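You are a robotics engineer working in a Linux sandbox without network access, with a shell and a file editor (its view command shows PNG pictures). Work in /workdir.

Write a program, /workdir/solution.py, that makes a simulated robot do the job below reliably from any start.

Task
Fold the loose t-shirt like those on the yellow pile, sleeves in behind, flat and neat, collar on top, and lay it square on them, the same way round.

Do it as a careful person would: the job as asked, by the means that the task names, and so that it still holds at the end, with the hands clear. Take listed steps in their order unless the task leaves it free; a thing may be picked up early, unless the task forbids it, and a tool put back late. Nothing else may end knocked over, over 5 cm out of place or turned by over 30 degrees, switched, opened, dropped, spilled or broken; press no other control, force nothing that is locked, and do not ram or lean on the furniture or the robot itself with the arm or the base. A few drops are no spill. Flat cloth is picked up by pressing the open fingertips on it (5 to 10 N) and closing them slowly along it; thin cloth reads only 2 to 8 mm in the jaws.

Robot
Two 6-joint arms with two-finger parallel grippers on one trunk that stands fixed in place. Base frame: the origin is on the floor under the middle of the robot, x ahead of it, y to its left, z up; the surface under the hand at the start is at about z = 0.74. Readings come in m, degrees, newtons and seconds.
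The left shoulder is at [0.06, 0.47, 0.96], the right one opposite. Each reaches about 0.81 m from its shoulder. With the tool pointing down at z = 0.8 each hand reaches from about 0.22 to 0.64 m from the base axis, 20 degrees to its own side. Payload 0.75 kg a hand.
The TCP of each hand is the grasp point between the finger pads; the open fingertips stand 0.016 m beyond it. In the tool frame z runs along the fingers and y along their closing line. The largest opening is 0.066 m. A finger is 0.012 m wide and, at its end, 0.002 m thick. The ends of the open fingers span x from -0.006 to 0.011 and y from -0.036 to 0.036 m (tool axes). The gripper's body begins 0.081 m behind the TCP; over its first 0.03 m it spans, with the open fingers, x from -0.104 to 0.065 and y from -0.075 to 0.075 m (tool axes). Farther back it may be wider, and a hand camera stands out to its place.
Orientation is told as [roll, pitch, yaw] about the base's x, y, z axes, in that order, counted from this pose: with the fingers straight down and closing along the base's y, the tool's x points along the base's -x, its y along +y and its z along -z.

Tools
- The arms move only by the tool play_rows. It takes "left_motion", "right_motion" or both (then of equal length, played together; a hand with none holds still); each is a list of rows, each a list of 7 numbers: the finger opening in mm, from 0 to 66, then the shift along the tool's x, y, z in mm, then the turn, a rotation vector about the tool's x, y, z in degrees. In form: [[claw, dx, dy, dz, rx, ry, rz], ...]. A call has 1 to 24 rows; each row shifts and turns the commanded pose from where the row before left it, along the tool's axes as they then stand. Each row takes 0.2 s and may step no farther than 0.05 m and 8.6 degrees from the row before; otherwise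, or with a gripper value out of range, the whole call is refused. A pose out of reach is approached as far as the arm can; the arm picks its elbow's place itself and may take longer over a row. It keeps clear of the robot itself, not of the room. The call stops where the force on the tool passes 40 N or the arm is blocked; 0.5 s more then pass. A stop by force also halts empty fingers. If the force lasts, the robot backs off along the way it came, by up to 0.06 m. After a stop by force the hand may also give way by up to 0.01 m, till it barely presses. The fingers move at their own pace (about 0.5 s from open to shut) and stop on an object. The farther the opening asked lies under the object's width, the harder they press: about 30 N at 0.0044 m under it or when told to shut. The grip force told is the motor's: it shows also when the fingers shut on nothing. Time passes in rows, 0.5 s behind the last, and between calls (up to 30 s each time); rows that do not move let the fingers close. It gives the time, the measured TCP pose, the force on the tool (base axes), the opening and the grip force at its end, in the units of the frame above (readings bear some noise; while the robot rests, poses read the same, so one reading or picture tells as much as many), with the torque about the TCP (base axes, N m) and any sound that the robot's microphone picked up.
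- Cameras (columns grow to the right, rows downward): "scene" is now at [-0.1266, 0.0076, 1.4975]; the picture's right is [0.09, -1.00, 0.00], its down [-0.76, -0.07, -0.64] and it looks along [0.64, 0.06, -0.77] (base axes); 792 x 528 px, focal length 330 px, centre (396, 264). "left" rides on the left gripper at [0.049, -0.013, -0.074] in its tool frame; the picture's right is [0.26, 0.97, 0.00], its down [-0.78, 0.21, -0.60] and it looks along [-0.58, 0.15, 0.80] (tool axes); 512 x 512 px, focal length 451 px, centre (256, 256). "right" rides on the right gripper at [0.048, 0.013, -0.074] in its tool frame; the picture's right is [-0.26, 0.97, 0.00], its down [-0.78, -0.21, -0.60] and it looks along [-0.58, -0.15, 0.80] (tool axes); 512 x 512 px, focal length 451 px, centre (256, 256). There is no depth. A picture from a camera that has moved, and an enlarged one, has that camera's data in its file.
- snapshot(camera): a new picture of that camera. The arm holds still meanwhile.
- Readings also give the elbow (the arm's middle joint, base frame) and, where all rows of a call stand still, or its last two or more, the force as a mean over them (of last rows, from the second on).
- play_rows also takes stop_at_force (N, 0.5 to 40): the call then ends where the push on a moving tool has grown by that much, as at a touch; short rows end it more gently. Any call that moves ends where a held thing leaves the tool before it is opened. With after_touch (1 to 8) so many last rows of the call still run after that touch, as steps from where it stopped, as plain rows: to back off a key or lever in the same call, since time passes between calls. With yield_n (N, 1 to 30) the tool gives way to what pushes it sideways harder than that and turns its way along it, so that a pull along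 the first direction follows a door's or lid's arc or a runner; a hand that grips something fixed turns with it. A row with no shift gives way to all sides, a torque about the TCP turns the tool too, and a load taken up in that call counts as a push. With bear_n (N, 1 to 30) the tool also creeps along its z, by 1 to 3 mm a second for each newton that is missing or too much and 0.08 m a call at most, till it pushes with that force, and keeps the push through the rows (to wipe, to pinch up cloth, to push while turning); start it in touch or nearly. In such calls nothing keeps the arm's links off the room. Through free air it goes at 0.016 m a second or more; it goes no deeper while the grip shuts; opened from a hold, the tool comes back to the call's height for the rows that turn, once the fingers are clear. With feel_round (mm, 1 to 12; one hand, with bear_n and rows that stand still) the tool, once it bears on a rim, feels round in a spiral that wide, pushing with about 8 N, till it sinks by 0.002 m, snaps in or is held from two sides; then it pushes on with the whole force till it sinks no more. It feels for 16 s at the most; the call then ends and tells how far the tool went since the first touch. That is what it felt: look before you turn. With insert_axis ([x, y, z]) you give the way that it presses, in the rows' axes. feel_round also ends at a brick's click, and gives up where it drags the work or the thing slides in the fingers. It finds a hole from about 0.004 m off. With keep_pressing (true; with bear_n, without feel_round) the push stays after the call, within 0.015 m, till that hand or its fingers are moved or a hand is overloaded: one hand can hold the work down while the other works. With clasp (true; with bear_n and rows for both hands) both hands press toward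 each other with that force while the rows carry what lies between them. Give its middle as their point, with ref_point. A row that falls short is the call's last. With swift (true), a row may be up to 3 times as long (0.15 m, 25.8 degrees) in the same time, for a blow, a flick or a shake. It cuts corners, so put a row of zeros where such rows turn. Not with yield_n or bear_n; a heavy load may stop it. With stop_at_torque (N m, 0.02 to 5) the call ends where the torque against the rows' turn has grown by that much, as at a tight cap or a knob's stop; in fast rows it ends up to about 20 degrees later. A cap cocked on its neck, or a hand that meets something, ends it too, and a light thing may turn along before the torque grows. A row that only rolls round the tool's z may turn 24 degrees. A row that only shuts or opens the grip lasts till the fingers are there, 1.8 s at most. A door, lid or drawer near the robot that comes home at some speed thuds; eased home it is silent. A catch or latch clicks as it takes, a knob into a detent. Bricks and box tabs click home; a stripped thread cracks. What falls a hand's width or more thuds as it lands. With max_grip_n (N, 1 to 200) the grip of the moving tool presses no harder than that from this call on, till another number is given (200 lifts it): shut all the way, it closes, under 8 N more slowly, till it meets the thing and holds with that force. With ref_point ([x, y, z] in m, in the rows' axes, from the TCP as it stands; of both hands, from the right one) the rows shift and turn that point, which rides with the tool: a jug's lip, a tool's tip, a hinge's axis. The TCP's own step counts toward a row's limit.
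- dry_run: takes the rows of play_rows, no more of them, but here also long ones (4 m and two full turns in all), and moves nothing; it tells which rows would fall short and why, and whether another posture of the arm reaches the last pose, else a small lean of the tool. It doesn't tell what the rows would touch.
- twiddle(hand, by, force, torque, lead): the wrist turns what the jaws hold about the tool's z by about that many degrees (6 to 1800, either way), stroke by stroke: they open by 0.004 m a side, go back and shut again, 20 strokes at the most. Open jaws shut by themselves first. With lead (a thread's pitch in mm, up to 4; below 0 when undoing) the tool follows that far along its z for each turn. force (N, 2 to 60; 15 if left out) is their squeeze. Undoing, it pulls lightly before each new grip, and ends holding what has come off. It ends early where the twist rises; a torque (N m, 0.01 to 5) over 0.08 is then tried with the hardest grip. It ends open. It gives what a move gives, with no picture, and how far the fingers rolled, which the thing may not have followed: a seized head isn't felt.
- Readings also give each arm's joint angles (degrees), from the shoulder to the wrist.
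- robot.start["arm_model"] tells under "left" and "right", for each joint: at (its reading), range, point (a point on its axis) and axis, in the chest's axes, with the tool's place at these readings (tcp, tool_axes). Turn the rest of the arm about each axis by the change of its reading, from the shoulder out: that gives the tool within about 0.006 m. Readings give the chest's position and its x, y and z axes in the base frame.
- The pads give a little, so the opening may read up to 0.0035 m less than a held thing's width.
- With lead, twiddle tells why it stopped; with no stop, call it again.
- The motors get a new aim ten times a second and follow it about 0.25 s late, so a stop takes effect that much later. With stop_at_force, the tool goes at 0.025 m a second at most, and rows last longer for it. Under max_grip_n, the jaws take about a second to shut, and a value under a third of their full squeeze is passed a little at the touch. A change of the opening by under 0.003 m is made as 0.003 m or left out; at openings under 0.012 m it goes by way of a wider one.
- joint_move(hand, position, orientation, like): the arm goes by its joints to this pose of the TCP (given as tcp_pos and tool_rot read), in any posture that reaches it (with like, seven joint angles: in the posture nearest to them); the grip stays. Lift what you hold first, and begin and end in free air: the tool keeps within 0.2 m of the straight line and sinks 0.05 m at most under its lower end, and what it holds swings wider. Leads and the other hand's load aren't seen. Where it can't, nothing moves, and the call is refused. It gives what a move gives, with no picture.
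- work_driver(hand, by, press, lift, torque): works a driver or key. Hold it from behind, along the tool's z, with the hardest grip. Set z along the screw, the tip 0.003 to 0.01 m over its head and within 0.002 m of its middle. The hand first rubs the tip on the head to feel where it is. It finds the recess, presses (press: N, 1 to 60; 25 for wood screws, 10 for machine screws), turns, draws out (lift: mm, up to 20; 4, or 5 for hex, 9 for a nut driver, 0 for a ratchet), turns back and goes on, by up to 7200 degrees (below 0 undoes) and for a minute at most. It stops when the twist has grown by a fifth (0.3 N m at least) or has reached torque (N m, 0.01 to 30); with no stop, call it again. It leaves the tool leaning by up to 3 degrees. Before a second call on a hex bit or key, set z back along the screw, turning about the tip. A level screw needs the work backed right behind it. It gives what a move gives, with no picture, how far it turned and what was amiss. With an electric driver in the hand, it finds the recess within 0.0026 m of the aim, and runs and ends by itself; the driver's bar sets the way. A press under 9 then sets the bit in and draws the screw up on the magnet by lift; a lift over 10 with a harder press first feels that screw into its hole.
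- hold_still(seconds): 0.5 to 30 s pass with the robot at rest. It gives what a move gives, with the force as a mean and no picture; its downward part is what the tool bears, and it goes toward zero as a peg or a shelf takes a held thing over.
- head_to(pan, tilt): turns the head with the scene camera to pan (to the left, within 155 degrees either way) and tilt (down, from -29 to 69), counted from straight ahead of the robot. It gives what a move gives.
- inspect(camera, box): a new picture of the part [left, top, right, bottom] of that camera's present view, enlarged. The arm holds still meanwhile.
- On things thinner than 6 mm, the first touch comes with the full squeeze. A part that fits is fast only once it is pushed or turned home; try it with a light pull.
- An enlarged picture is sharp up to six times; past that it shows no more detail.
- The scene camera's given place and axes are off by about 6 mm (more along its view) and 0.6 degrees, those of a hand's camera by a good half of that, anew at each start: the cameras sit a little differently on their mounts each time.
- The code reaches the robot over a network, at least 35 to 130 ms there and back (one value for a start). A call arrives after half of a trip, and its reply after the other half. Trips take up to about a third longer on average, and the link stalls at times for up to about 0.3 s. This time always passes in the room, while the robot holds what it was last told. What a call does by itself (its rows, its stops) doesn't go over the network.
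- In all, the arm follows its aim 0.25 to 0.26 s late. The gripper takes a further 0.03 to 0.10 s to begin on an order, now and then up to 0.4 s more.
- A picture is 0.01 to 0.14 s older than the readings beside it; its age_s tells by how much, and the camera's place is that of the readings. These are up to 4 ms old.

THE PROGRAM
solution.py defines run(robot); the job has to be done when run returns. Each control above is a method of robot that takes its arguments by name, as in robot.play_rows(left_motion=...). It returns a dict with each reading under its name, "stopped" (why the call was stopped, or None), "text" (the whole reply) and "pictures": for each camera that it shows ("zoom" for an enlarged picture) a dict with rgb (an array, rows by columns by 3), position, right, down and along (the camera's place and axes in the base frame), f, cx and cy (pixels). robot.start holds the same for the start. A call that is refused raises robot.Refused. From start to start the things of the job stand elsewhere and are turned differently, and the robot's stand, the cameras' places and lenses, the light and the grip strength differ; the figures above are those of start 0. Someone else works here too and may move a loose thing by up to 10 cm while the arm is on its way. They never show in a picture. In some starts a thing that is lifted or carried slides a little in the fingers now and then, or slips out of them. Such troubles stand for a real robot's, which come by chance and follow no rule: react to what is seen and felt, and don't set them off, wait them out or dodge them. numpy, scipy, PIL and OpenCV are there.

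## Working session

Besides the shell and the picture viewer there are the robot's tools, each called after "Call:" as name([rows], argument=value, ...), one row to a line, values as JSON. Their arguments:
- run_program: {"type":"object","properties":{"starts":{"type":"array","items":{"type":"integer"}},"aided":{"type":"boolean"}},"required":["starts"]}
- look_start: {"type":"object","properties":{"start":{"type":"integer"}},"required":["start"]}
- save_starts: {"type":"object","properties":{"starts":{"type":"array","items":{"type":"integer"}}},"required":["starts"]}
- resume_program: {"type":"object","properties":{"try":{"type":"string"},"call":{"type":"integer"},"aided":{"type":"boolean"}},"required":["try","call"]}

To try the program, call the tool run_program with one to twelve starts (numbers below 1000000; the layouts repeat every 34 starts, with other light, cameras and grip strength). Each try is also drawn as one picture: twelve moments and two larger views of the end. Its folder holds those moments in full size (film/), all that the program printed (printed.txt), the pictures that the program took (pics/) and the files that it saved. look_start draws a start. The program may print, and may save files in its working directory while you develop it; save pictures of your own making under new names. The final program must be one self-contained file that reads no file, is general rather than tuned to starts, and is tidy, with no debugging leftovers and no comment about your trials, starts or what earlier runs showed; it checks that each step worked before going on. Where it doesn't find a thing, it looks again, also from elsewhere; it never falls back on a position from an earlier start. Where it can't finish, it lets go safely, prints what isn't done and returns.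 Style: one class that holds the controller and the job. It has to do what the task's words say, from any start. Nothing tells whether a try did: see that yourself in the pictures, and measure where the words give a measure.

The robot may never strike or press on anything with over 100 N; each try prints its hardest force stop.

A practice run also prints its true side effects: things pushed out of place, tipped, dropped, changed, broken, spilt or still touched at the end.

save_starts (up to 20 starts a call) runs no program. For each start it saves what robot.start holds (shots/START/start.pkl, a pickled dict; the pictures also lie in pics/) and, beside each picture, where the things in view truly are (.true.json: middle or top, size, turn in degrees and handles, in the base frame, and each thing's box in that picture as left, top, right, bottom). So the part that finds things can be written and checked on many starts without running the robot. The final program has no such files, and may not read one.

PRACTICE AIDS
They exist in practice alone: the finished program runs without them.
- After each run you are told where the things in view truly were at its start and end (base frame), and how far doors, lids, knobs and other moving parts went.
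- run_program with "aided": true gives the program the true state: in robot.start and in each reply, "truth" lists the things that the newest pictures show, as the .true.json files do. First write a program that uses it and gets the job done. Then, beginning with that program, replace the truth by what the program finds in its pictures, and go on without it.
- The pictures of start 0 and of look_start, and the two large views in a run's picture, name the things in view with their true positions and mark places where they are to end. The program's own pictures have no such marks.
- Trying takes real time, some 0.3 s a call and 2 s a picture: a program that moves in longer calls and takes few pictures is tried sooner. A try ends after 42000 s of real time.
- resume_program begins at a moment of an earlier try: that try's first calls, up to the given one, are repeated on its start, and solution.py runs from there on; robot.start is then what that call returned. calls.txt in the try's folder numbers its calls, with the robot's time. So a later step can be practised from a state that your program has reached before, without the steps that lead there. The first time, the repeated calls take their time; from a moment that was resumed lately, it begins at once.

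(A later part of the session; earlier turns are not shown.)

View /workdir/view/a.png

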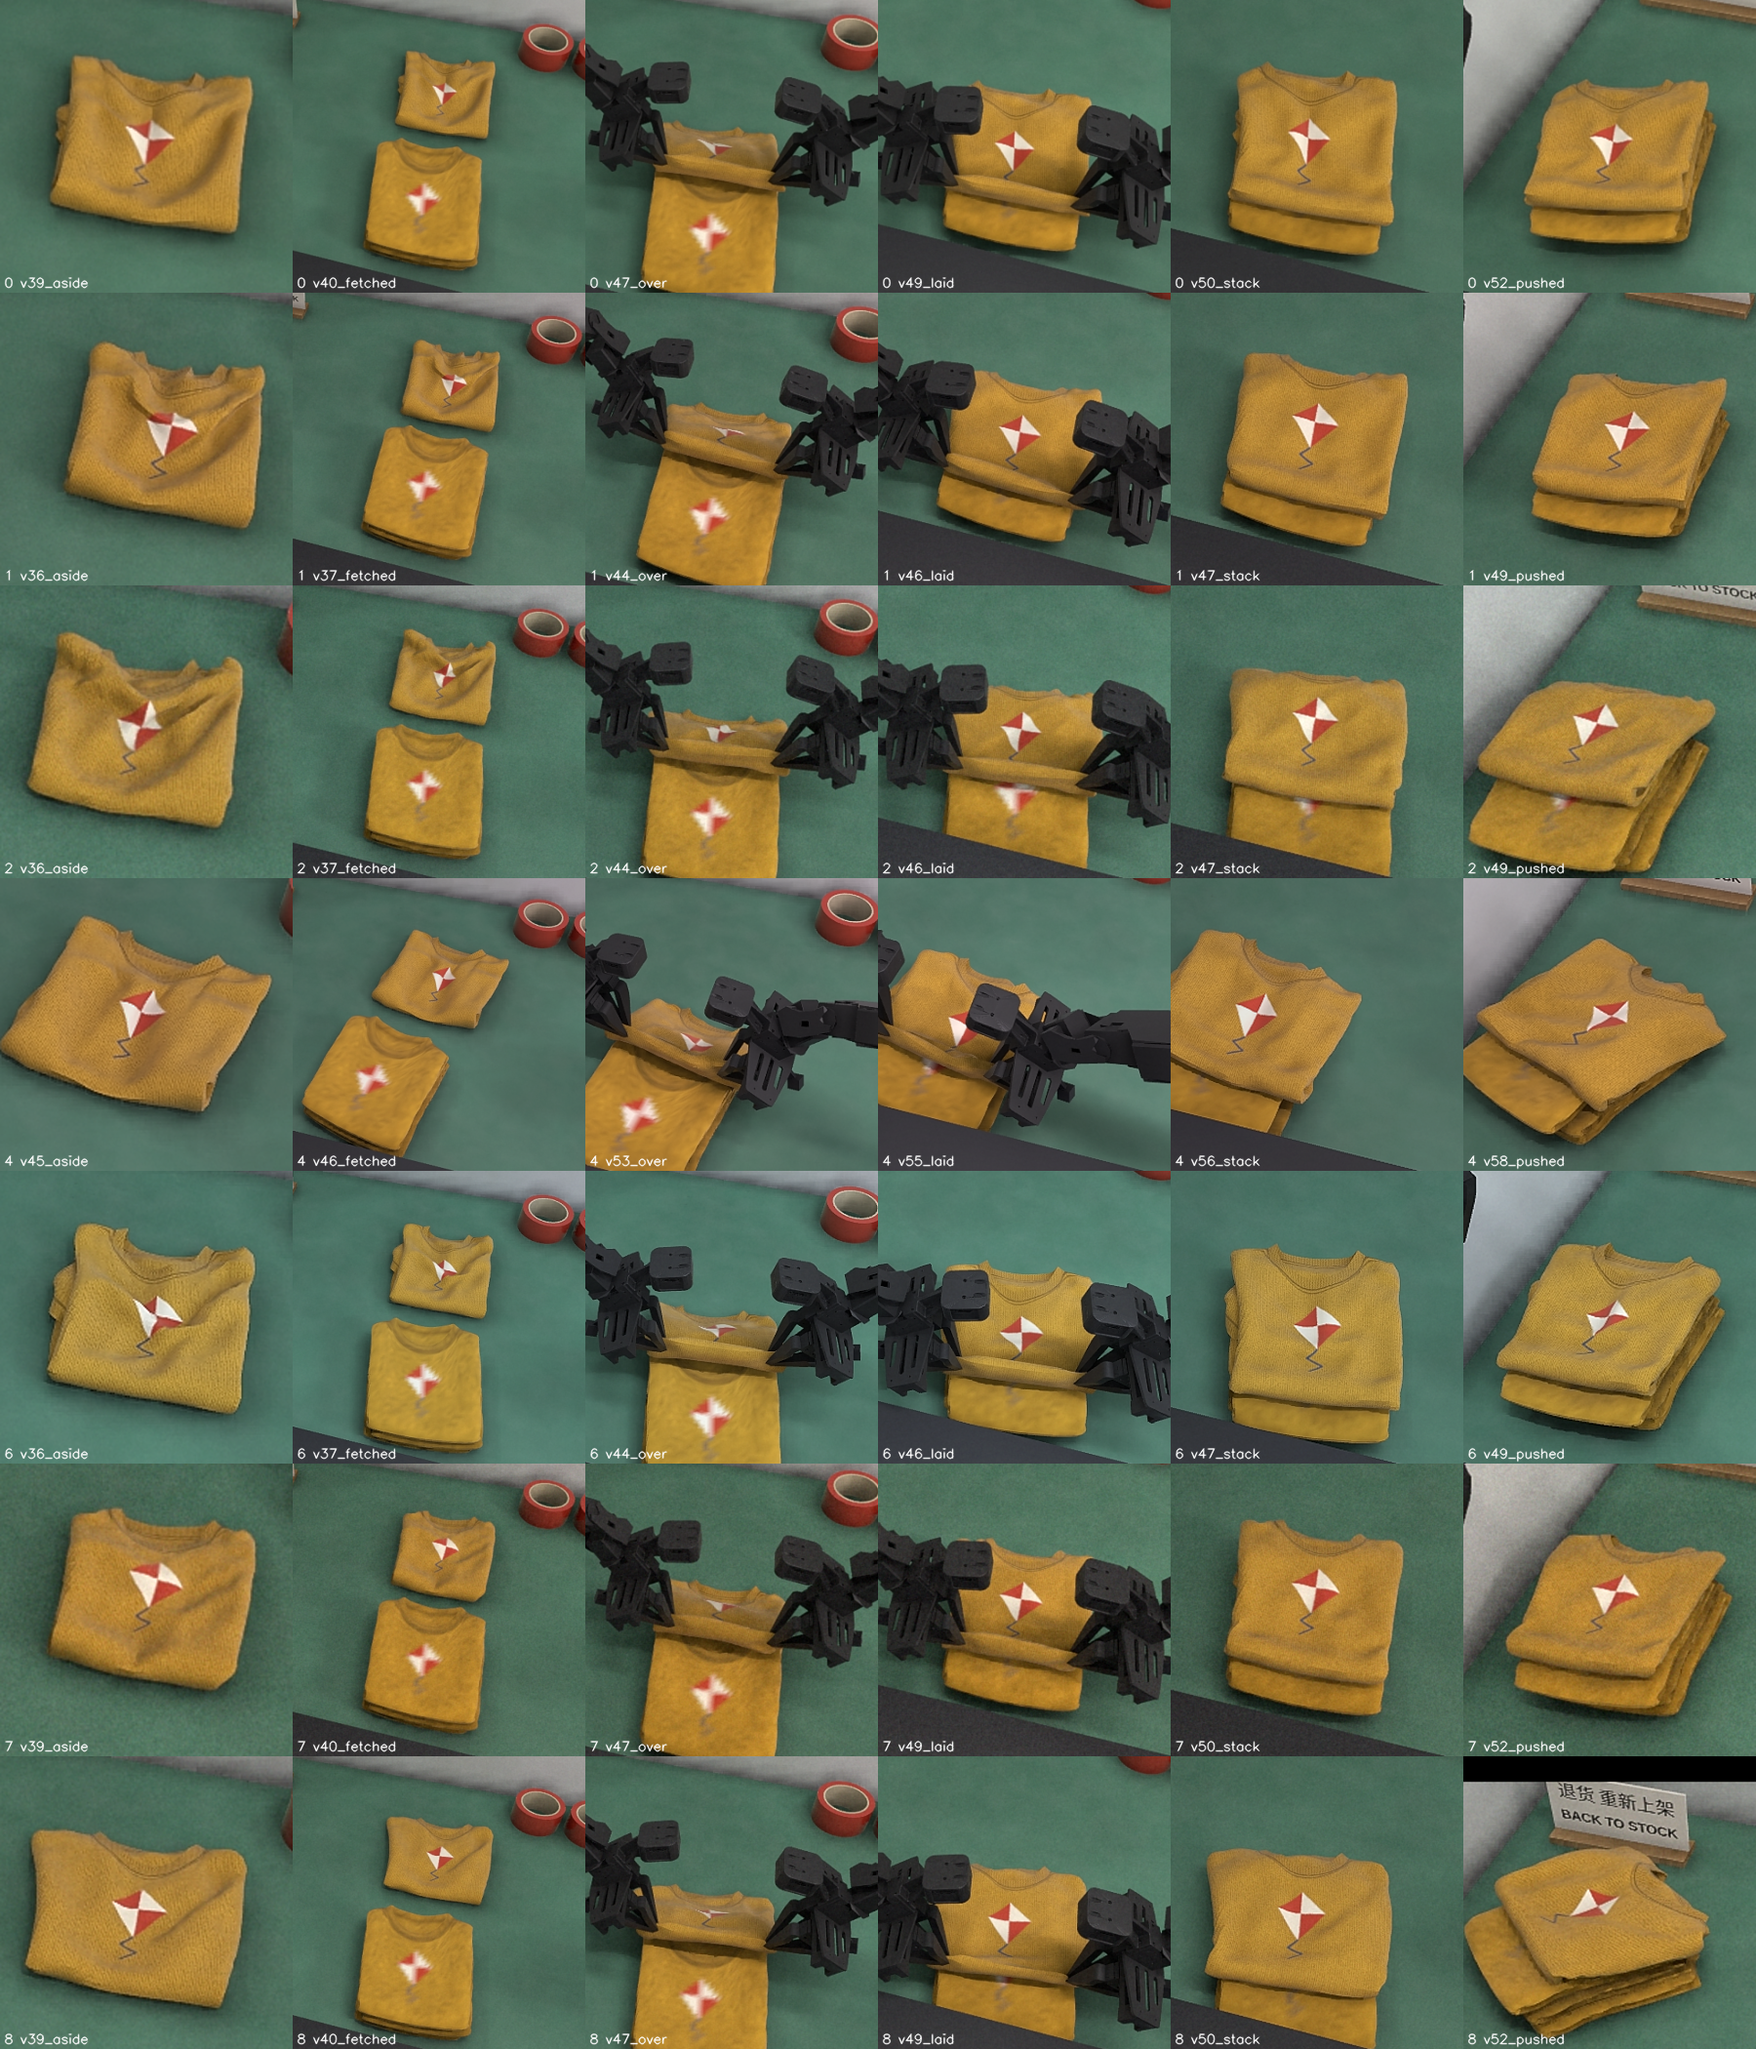

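```bash
cd /workdir; ls; ls dev; cat dev/core.py
```

```text
dev
pics
runs
shots
solution.py
start0
view
core.py
core6.py
crop.py
devlog.py
e1.py
e2.py
e3.py
e4.py
e5.py
e6.py
e7.py
e8.py
fake.py
fake2.py
geo.py
ids.py
job.py
job6.py
job7.py
lib.py
lib2.py
mont.py
rows.py
show.py
t1.py
t2.py
t3.py
t4.py
t5.py
t6.py
t7.py
t8.py
t9.py
vis.py
"""Fold the loose t-shirt and lay it on the pile of folded ones."""
from dataclasses import dataclass

import cv2
import numpy as np
from scipy.optimize import least_squares
from scipy.spatial import cKDTree
from scipy.spatial.transform import Rotation

HANDS = ("left", "right")
SIDE = {"left": 1, "right": -1}
SHOULDER = {"left": np.array([0.06, 0.47, 0.96]), "right": np.array([0.06, -0.47, 0.96])}
UP = np.array([0.0, 0.0, 1.0])
DOWNWARD = np.diag([-1.0, 1.0, -1.0])   # tool axes with the fingers straight down
TIP = np.array([0.004, 0.0, 0.016])     # the fingertips' middle, in tool axes
TABLE = 0.741


# Geometry. A frame is (x, y, yaw) on the table; in it, u runs along the yaw and v to its left.

def heading(deg):
    return np.array([np.cos(np.radians(deg)), np.sin(np.radians(deg)), 0.0])


def spin(deg):
    c, s, _ = heading(deg)
    return np.array([[c, -s], [s, c]])


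def unit(v):
    return v / np.linalg.norm(v)


def wrap(deg):
    return (deg + 180) % 360 - 180


def flat(p, height=0.0):
    return np.array([p[0], p[1], TABLE + height])


def place(frame, u, v, height=0.0):
    return flat(np.asarray(frame[:2]) + spin(frame[2]) @ [u, v], height)


def local(frame, points):
    return (np.asarray(points)[..., :2] - frame[:2]) @ spin(frame[2])


def turn(axis, deg):
    return Rotation.from_rotvec(unit(np.asarray(axis, float)) * np.radians(deg)).as_matrix()


def twist(a, b):
    """The rotation vector, in a's axes, that takes orientation a to b."""
    return Rotation.from_matrix(a.T @ b).as_rotvec()


def blend(a, b, share):
    return a @ Rotation.from_rotvec(twist(a, b) * share).as_matrix()


def tool(yaw, lean=0.0):
    """Fingers down, closing across the yaw and leaning so that they point along it."""
    return turn(UP, yaw) @ turn([0, 1, 0], -lean) @ DOWNWARD


def away(hand, point):
    return unit(flat(point) - flat(SHOULDER[hand]))


def reaches(hand, tip, axes):
    wrist = tip - axes @ TIP - 0.2 * axes[:, 2] - SHOULDER[hand]
    out, up = np.hypot(*wrist[:2]), wrist[2]
    if up > 0.156 * out:
        return np.hypot(out, up) < 0.595
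    return out < 0.3 or np.hypot(out - 0.302, up - 0.047) < 0.293


def leaned(hand, tip, axes):
    """The orientation, leaned away from the shoulder as far as it takes to reach the place."""
    hinge = np.cross(tip - SHOULDER[hand], UP)
    tries = (turn(hinge, deg) @ axes for deg in range(56))
    return next((t for t in tries if reaches(hand, tip, t)), turn(hinge, 40) @ axes)


def level(hand, tip, yaw, least=0):
    """Like leaned, but with both fingertips kept at one height."""
    way = np.sign((tip - SHOULDER[hand]) @ heading(yaw))
    tries = [tool(yaw, way * deg) for deg in range(least, 48)]
    return next((t for t in tries if reaches(hand, tip + 0.014 * away(hand, tip), t)), tries[-1])


# Pictures

def project(pic, points):
    d = np.asarray(points, float) - pic["position"]
    uv = np.stack([d @ pic["right"], d @ pic["down"]], -1) / (d @ pic["along"])[..., None]
    return pic["f"] * uv + [pic["cx"], pic["cy"]]


def ground(pic, uv, z):
    uv = (np.asarray(uv, float) - [pic["cx"], pic["cy"]]) / pic["f"]
    ray = pic["along"] + uv[..., :1] * pic["right"] + uv[..., 1:] * pic["down"]
    return pic["position"] + ray * (z - pic["position"][2]) / np.minimum(ray[..., 2:], -1e-3)


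def colours(rgb):
    """Masks of yellow cloth and of the green table."""
    r, g, b = cv2.split(cv2.GaussianBlur(rgb.astype(np.float32), (0, 0), 1.0) + 1)
    yellow = (b < 0.52 * r) & (b < 0.68 * g) & (g > 0.55 * r) & (g < 0.97 * r)
    green = (g > 1.12 * r) & (g > 0.95 * b)
    lit = np.maximum(r, g)
    bright = np.percentile(lit[yellow | green], 70) if (yellow | green).any() else 255
    return yellow & (lit > 0.4 * bright), green & (lit > 0.25 * bright)


def border(pic, z):
    """Points where cloth meets bare table, on the plane at height z."""
    k = np.ones((3, 3), np.uint8)
    yellow, green = (cv2.morphologyEx(m.astype(np.uint8), cv2.MORPH_OPEN, k, iterations=2)
                     for m in colours(pic["rgb"]))
    v, u = np.nonzero((yellow - cv2.erode(yellow, k)) & cv2.dilate(green, k, iterations=6))
    points = ground(pic, np.stack([u, v], -1), z)[:, :2]
    return points[np.unique(np.round(points / 0.002), axis=0, return_index=True)[1]]


def outlines(pic, z, cell=0.002):
    """The outlines of the yellow things on the plane at height z, the largest first."""
    xs, ys = np.arange(0.14, 0.9, cell), np.arange(-0.5, 0.8, cell)
    x, y = np.meshgrid(xs, ys)
    uv = project(pic, np.stack([x, y, np.full_like(x, z)], -1)).astype(np.float32)
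    mask = cv2.remap(colours(pic["rgb"])[0].astype(np.float32), uv[..., 0], uv[..., 1], cv2.INTER_LINEAR)
    mask = cv2.morphologyEx((mask > 0.5).astype(np.uint8), cv2.MORPH_CLOSE, np.ones((3, 3), np.uint8))
    found = cv2.findContours(mask, cv2.RETR_EXTERNAL, cv2.CHAIN_APPROX_NONE)[0]
    found = [c[:, 0] * cell + [xs[0], ys[0]] for c in found]
    return sorted((c for c in found if area(c) > 0.015), key=area, reverse=True)


def find_print(pic, centre, z, cell=0.002):
    """The middle of the print on a shirt's front near this place, or None."""
    steps = np.arange(-0.09, 0.09, cell)
    x, y = np.meshgrid(centre[0] + steps, centre[1] + steps)
    uv = project(pic, np.stack([x, y, np.full_like(x, z)], -1)).astype(np.float32)
    rgb = cv2.remap(pic["rgb"], uv[..., 0], uv[..., 1], cv2.INTER_LINEAR)
    yellow, green = colours(rgb)
    if yellow.mean() < 0.3:
        return None
    ink = ~yellow & ~green & (rgb.max(2) > 0.75 * np.median(rgb.max(2)[yellow]))
    ink = cv2.morphologyEx(ink.astype(np.uint8), cv2.MORPH_OPEN, np.ones((3, 3), np.uint8))
    _, _, stats, middles = cv2.connectedComponentsWithStats(ink)
    sizes = stats[1:, cv2.CC_STAT_AREA] * cell ** 2
    if not len(sizes) or not 0.0005 < sizes.max() < 0.006:
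        return None
    return centre[:2] + steps[0] + middles[1 + sizes.argmax()] * cell


def area(outline):
    return cv2.contourArea(outline.astype(np.float32))


def centroid(outline):
    m = cv2.moments(outline.astype(np.float32) * 1000)
    return np.array([m["m10"], m["m01"]]) / m["m00"] / 1000


def measure_shirt(outline):
    """The frame (hem's middle, toward the collar) and the measures of a shirt that lies open."""
    middle = centroid(outline)
    tree = cKDTree(outline - middle)

    def lopsided(yaw):
        mirrored = ((outline[::3] - middle) @ spin(yaw) * [1, -1]) @ spin(yaw).T
        return np.minimum(tree.query(mirrored)[0], 0.03).mean()

    yaw = min(np.arange(0, 180, 2.0), key=lopsided)
    yaw = min(np.arange(yaw - 2, yaw + 2, 0.25), key=lopsided)
    uv = (outline - middle) @ spin(yaw)
    if uv[np.argmax(np.abs(uv[:, 1])), 0] < 0:
        yaw, uv = yaw - 180, -uv
    hem = np.median(uv[(uv[:, 0] < 0) & (np.abs(uv[:, 1]) < 0.1), 0])
    uv = uv - [hem, 0]
    length = uv[:, 0].max()
    half = np.median(np.abs(uv[np.abs(uv[:, 0] / length - 0.28) < 0.18, 1]))
    cuff = np.mean([uv[np.argmax(s * uv[:, 1] + 0.25 * uv[:, 0])] * [1, s] for s in (1, -1)], 0)
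    frame = np.r_[middle + spin(yaw) @ [hem, 0], yaw]
    return frame, dict(outline=uv, length=length, half=half, cuff=cuff, lopsided=lopsided(yaw))


def register(model, points, about, span, swing=6.0, tol=0.004):
    """The shift and the turn about a point that lay the model on the points, and the share that fits."""
    tree, seen = cKDTree(model - about), points - about

    def gaps(x):
        return tree.query((seen - x[:2]) @ spin(x[2]))[0]

    def cost(x):
        return np.minimum(gaps(x), 2 * tol).mean()

    grid = np.arange(-span, span + 1e-6, 0.004)
    starts = (np.array([x, y, a]) for x in grid for y in grid for a in np.arange(-swing, swing + 0.1, 6.0))
    best = min(starts, key=lambda x: cost(x) + 0.01 * np.hypot(*x[:2]))
    steps = np.array([[3, 0, 0], [0, 3, 0], [0, 0, 3000], [2, 2, 0], [2, -2, 0]]) / 1000
    for scale in (1, 0.5, 0.25, 0.12):
        for _ in range(10):
            better = min([best, *(best + scale * steps), *(best - scale * steps)], key=cost)
            if better is best:
                break
            best = better
    return best[:2], best[2], (gaps(best) < tol).mean()


def fit_line(a, b):
    line = np.array([0.0, np.median(b)])
    for tol in (0.03, 0.015, 0.008, 0.004):
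        line = np.polyfit(a, b, 1, w=1 / (1 + ((b - np.polyval(line, a)) / tol) ** 2))
    return line


def fit_corners(outline, yaw):
    """Corners (back left, back right, front right, front left) and yaw of a four-sided outline."""
    middle = centroid(outline)
    for _ in range(2):
        uv = (outline - middle) @ spin(yaw)
        low, high = np.percentile(uv, [4, 96], axis=0)
        n = (2 * uv - low - high) / (high - low)
        sides = [fit_line(*uv[(s * n[:, 1] > 0.3) & (np.abs(n[:, 0]) < 0.78)].T) for s in (1, -1)]
        ends = [fit_line(*uv[(s * n[:, 0] > 0.3) & (np.abs(n[:, 1]) < 0.7)].T[::-1]) for s in (-1, 1)]
        corners = []
        for side, end in ((sides[0], ends[0]), (sides[1], ends[0]), (sides[1], ends[1]), (sides[0], ends[1])):
            u = (end[0] * side[1] + end[1]) / (1 - end[0] * side[0])
            corners.append(middle + spin(yaw) @ [u, np.polyval(side, u)])
        yaw += np.degrees(np.arctan((sides[0][0] + sides[1][0]) / 2))
    return np.array(corners), yaw


def box_gaps(eye, outline, frame, size):
    """How far the outline's points lie outside the silhouette of a box on the table."""
    length, width, height = size
    foot = np.array([place(frame, u * length, v * width)[:2] for u in (-0.5, 0.5) for v in (-0.5, 0.5)])
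    top = eye[:2] + (foot - eye[:2]) * (eye[2] - TABLE) / (eye[2] - TABLE - height)
    points = np.vstack([foot, top])
    hull = points[cv2.convexHull(points.astype(np.float32), returnPoints=False)[:, 0]]
    edges = np.roll(hull, -1, 0) - hull
    normals = edges[:, ::-1] * [1, -1] / np.linalg.norm(edges, axis=1)[:, None]
    return (outline @ normals.T - (hull * normals).sum(1)).max(1)


def fit_box(eye, outline, size=None):
    """The frame and size of the box whose silhouette on the table is this outline, and the misfit."""
    middle = centroid(outline)
    guess = np.array([0.2, 0.17, 0.063] if size is None else size)
    trust = 1.0 if size is None else 30.0

    def misfit(x):
        return np.r_[box_gaps(eye, outline[::2], x[:3] * [1, 1, 300], x[3:]), (x[3:] - guess) * trust]

    fits = [least_squares(misfit, np.r_[middle, yaw / 300, guess], loss="soft_l1", f_scale=0.003)
            for yaw in (-60, -20, 20, 60)]
    best = min(fits, key=lambda fit: fit.cost)
    (x, y, yaw), size = best.x[:3] * [1, 1, 300], best.x[3:]
    if size[0] < size[1]:
        yaw, size = yaw + 90, size[[1, 0, 2]]
    return np.array([x, y, (yaw + 90) % 180 - 90]), size, np.abs(best.fun).mean()


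def mount_error(pic, tip, axes, gap):
    """How far right and down a hand camera sits off its stated place, by where the fingertips show."""
    r, g, b = cv2.split(cv2.GaussianBlur(pic["rgb"].astype(np.float32), (0, 0), 1.2))
    tint = np.maximum(r, g) - np.minimum(r, b)
    corners = np.array([tip + axes @ [0.007, s * gap / 2, 0.0] for s in (-1, 1)])
    offsets = []
    for uv, way in zip(project(pic, corners), ([0.6, -0.8], [-0.6, -0.8])):
        left, top = np.maximum(uv.astype(int) - 45, 0)
        patch = tint[top:top + 90, left:left + 90]
        if not patch.size:
            return None
        low, middle, high = np.percentile(patch, [2, 45, 80])
        finger = (patch < low + 0.4 * (high - low)).astype(np.uint8)
        finger = np.argwhere(cv2.morphologyEx(finger, cv2.MORPH_OPEN, np.ones((3, 3), np.uint8)))[:, ::-1]
        if len(finger) < 50 or middle < low + 0.6 * (high - low):
            return None
        offsets.append(finger[np.argmax(finger @ way)] + [left, top] - uv)
    if np.linalg.norm(offsets[0] - offsets[1]) > 20 or np.abs(offsets).max() > 43:
        return None
    return -np.mean(offsets, 0) * ((tip - pic["position"]) @ pic["along"]) / pic["f"]
```

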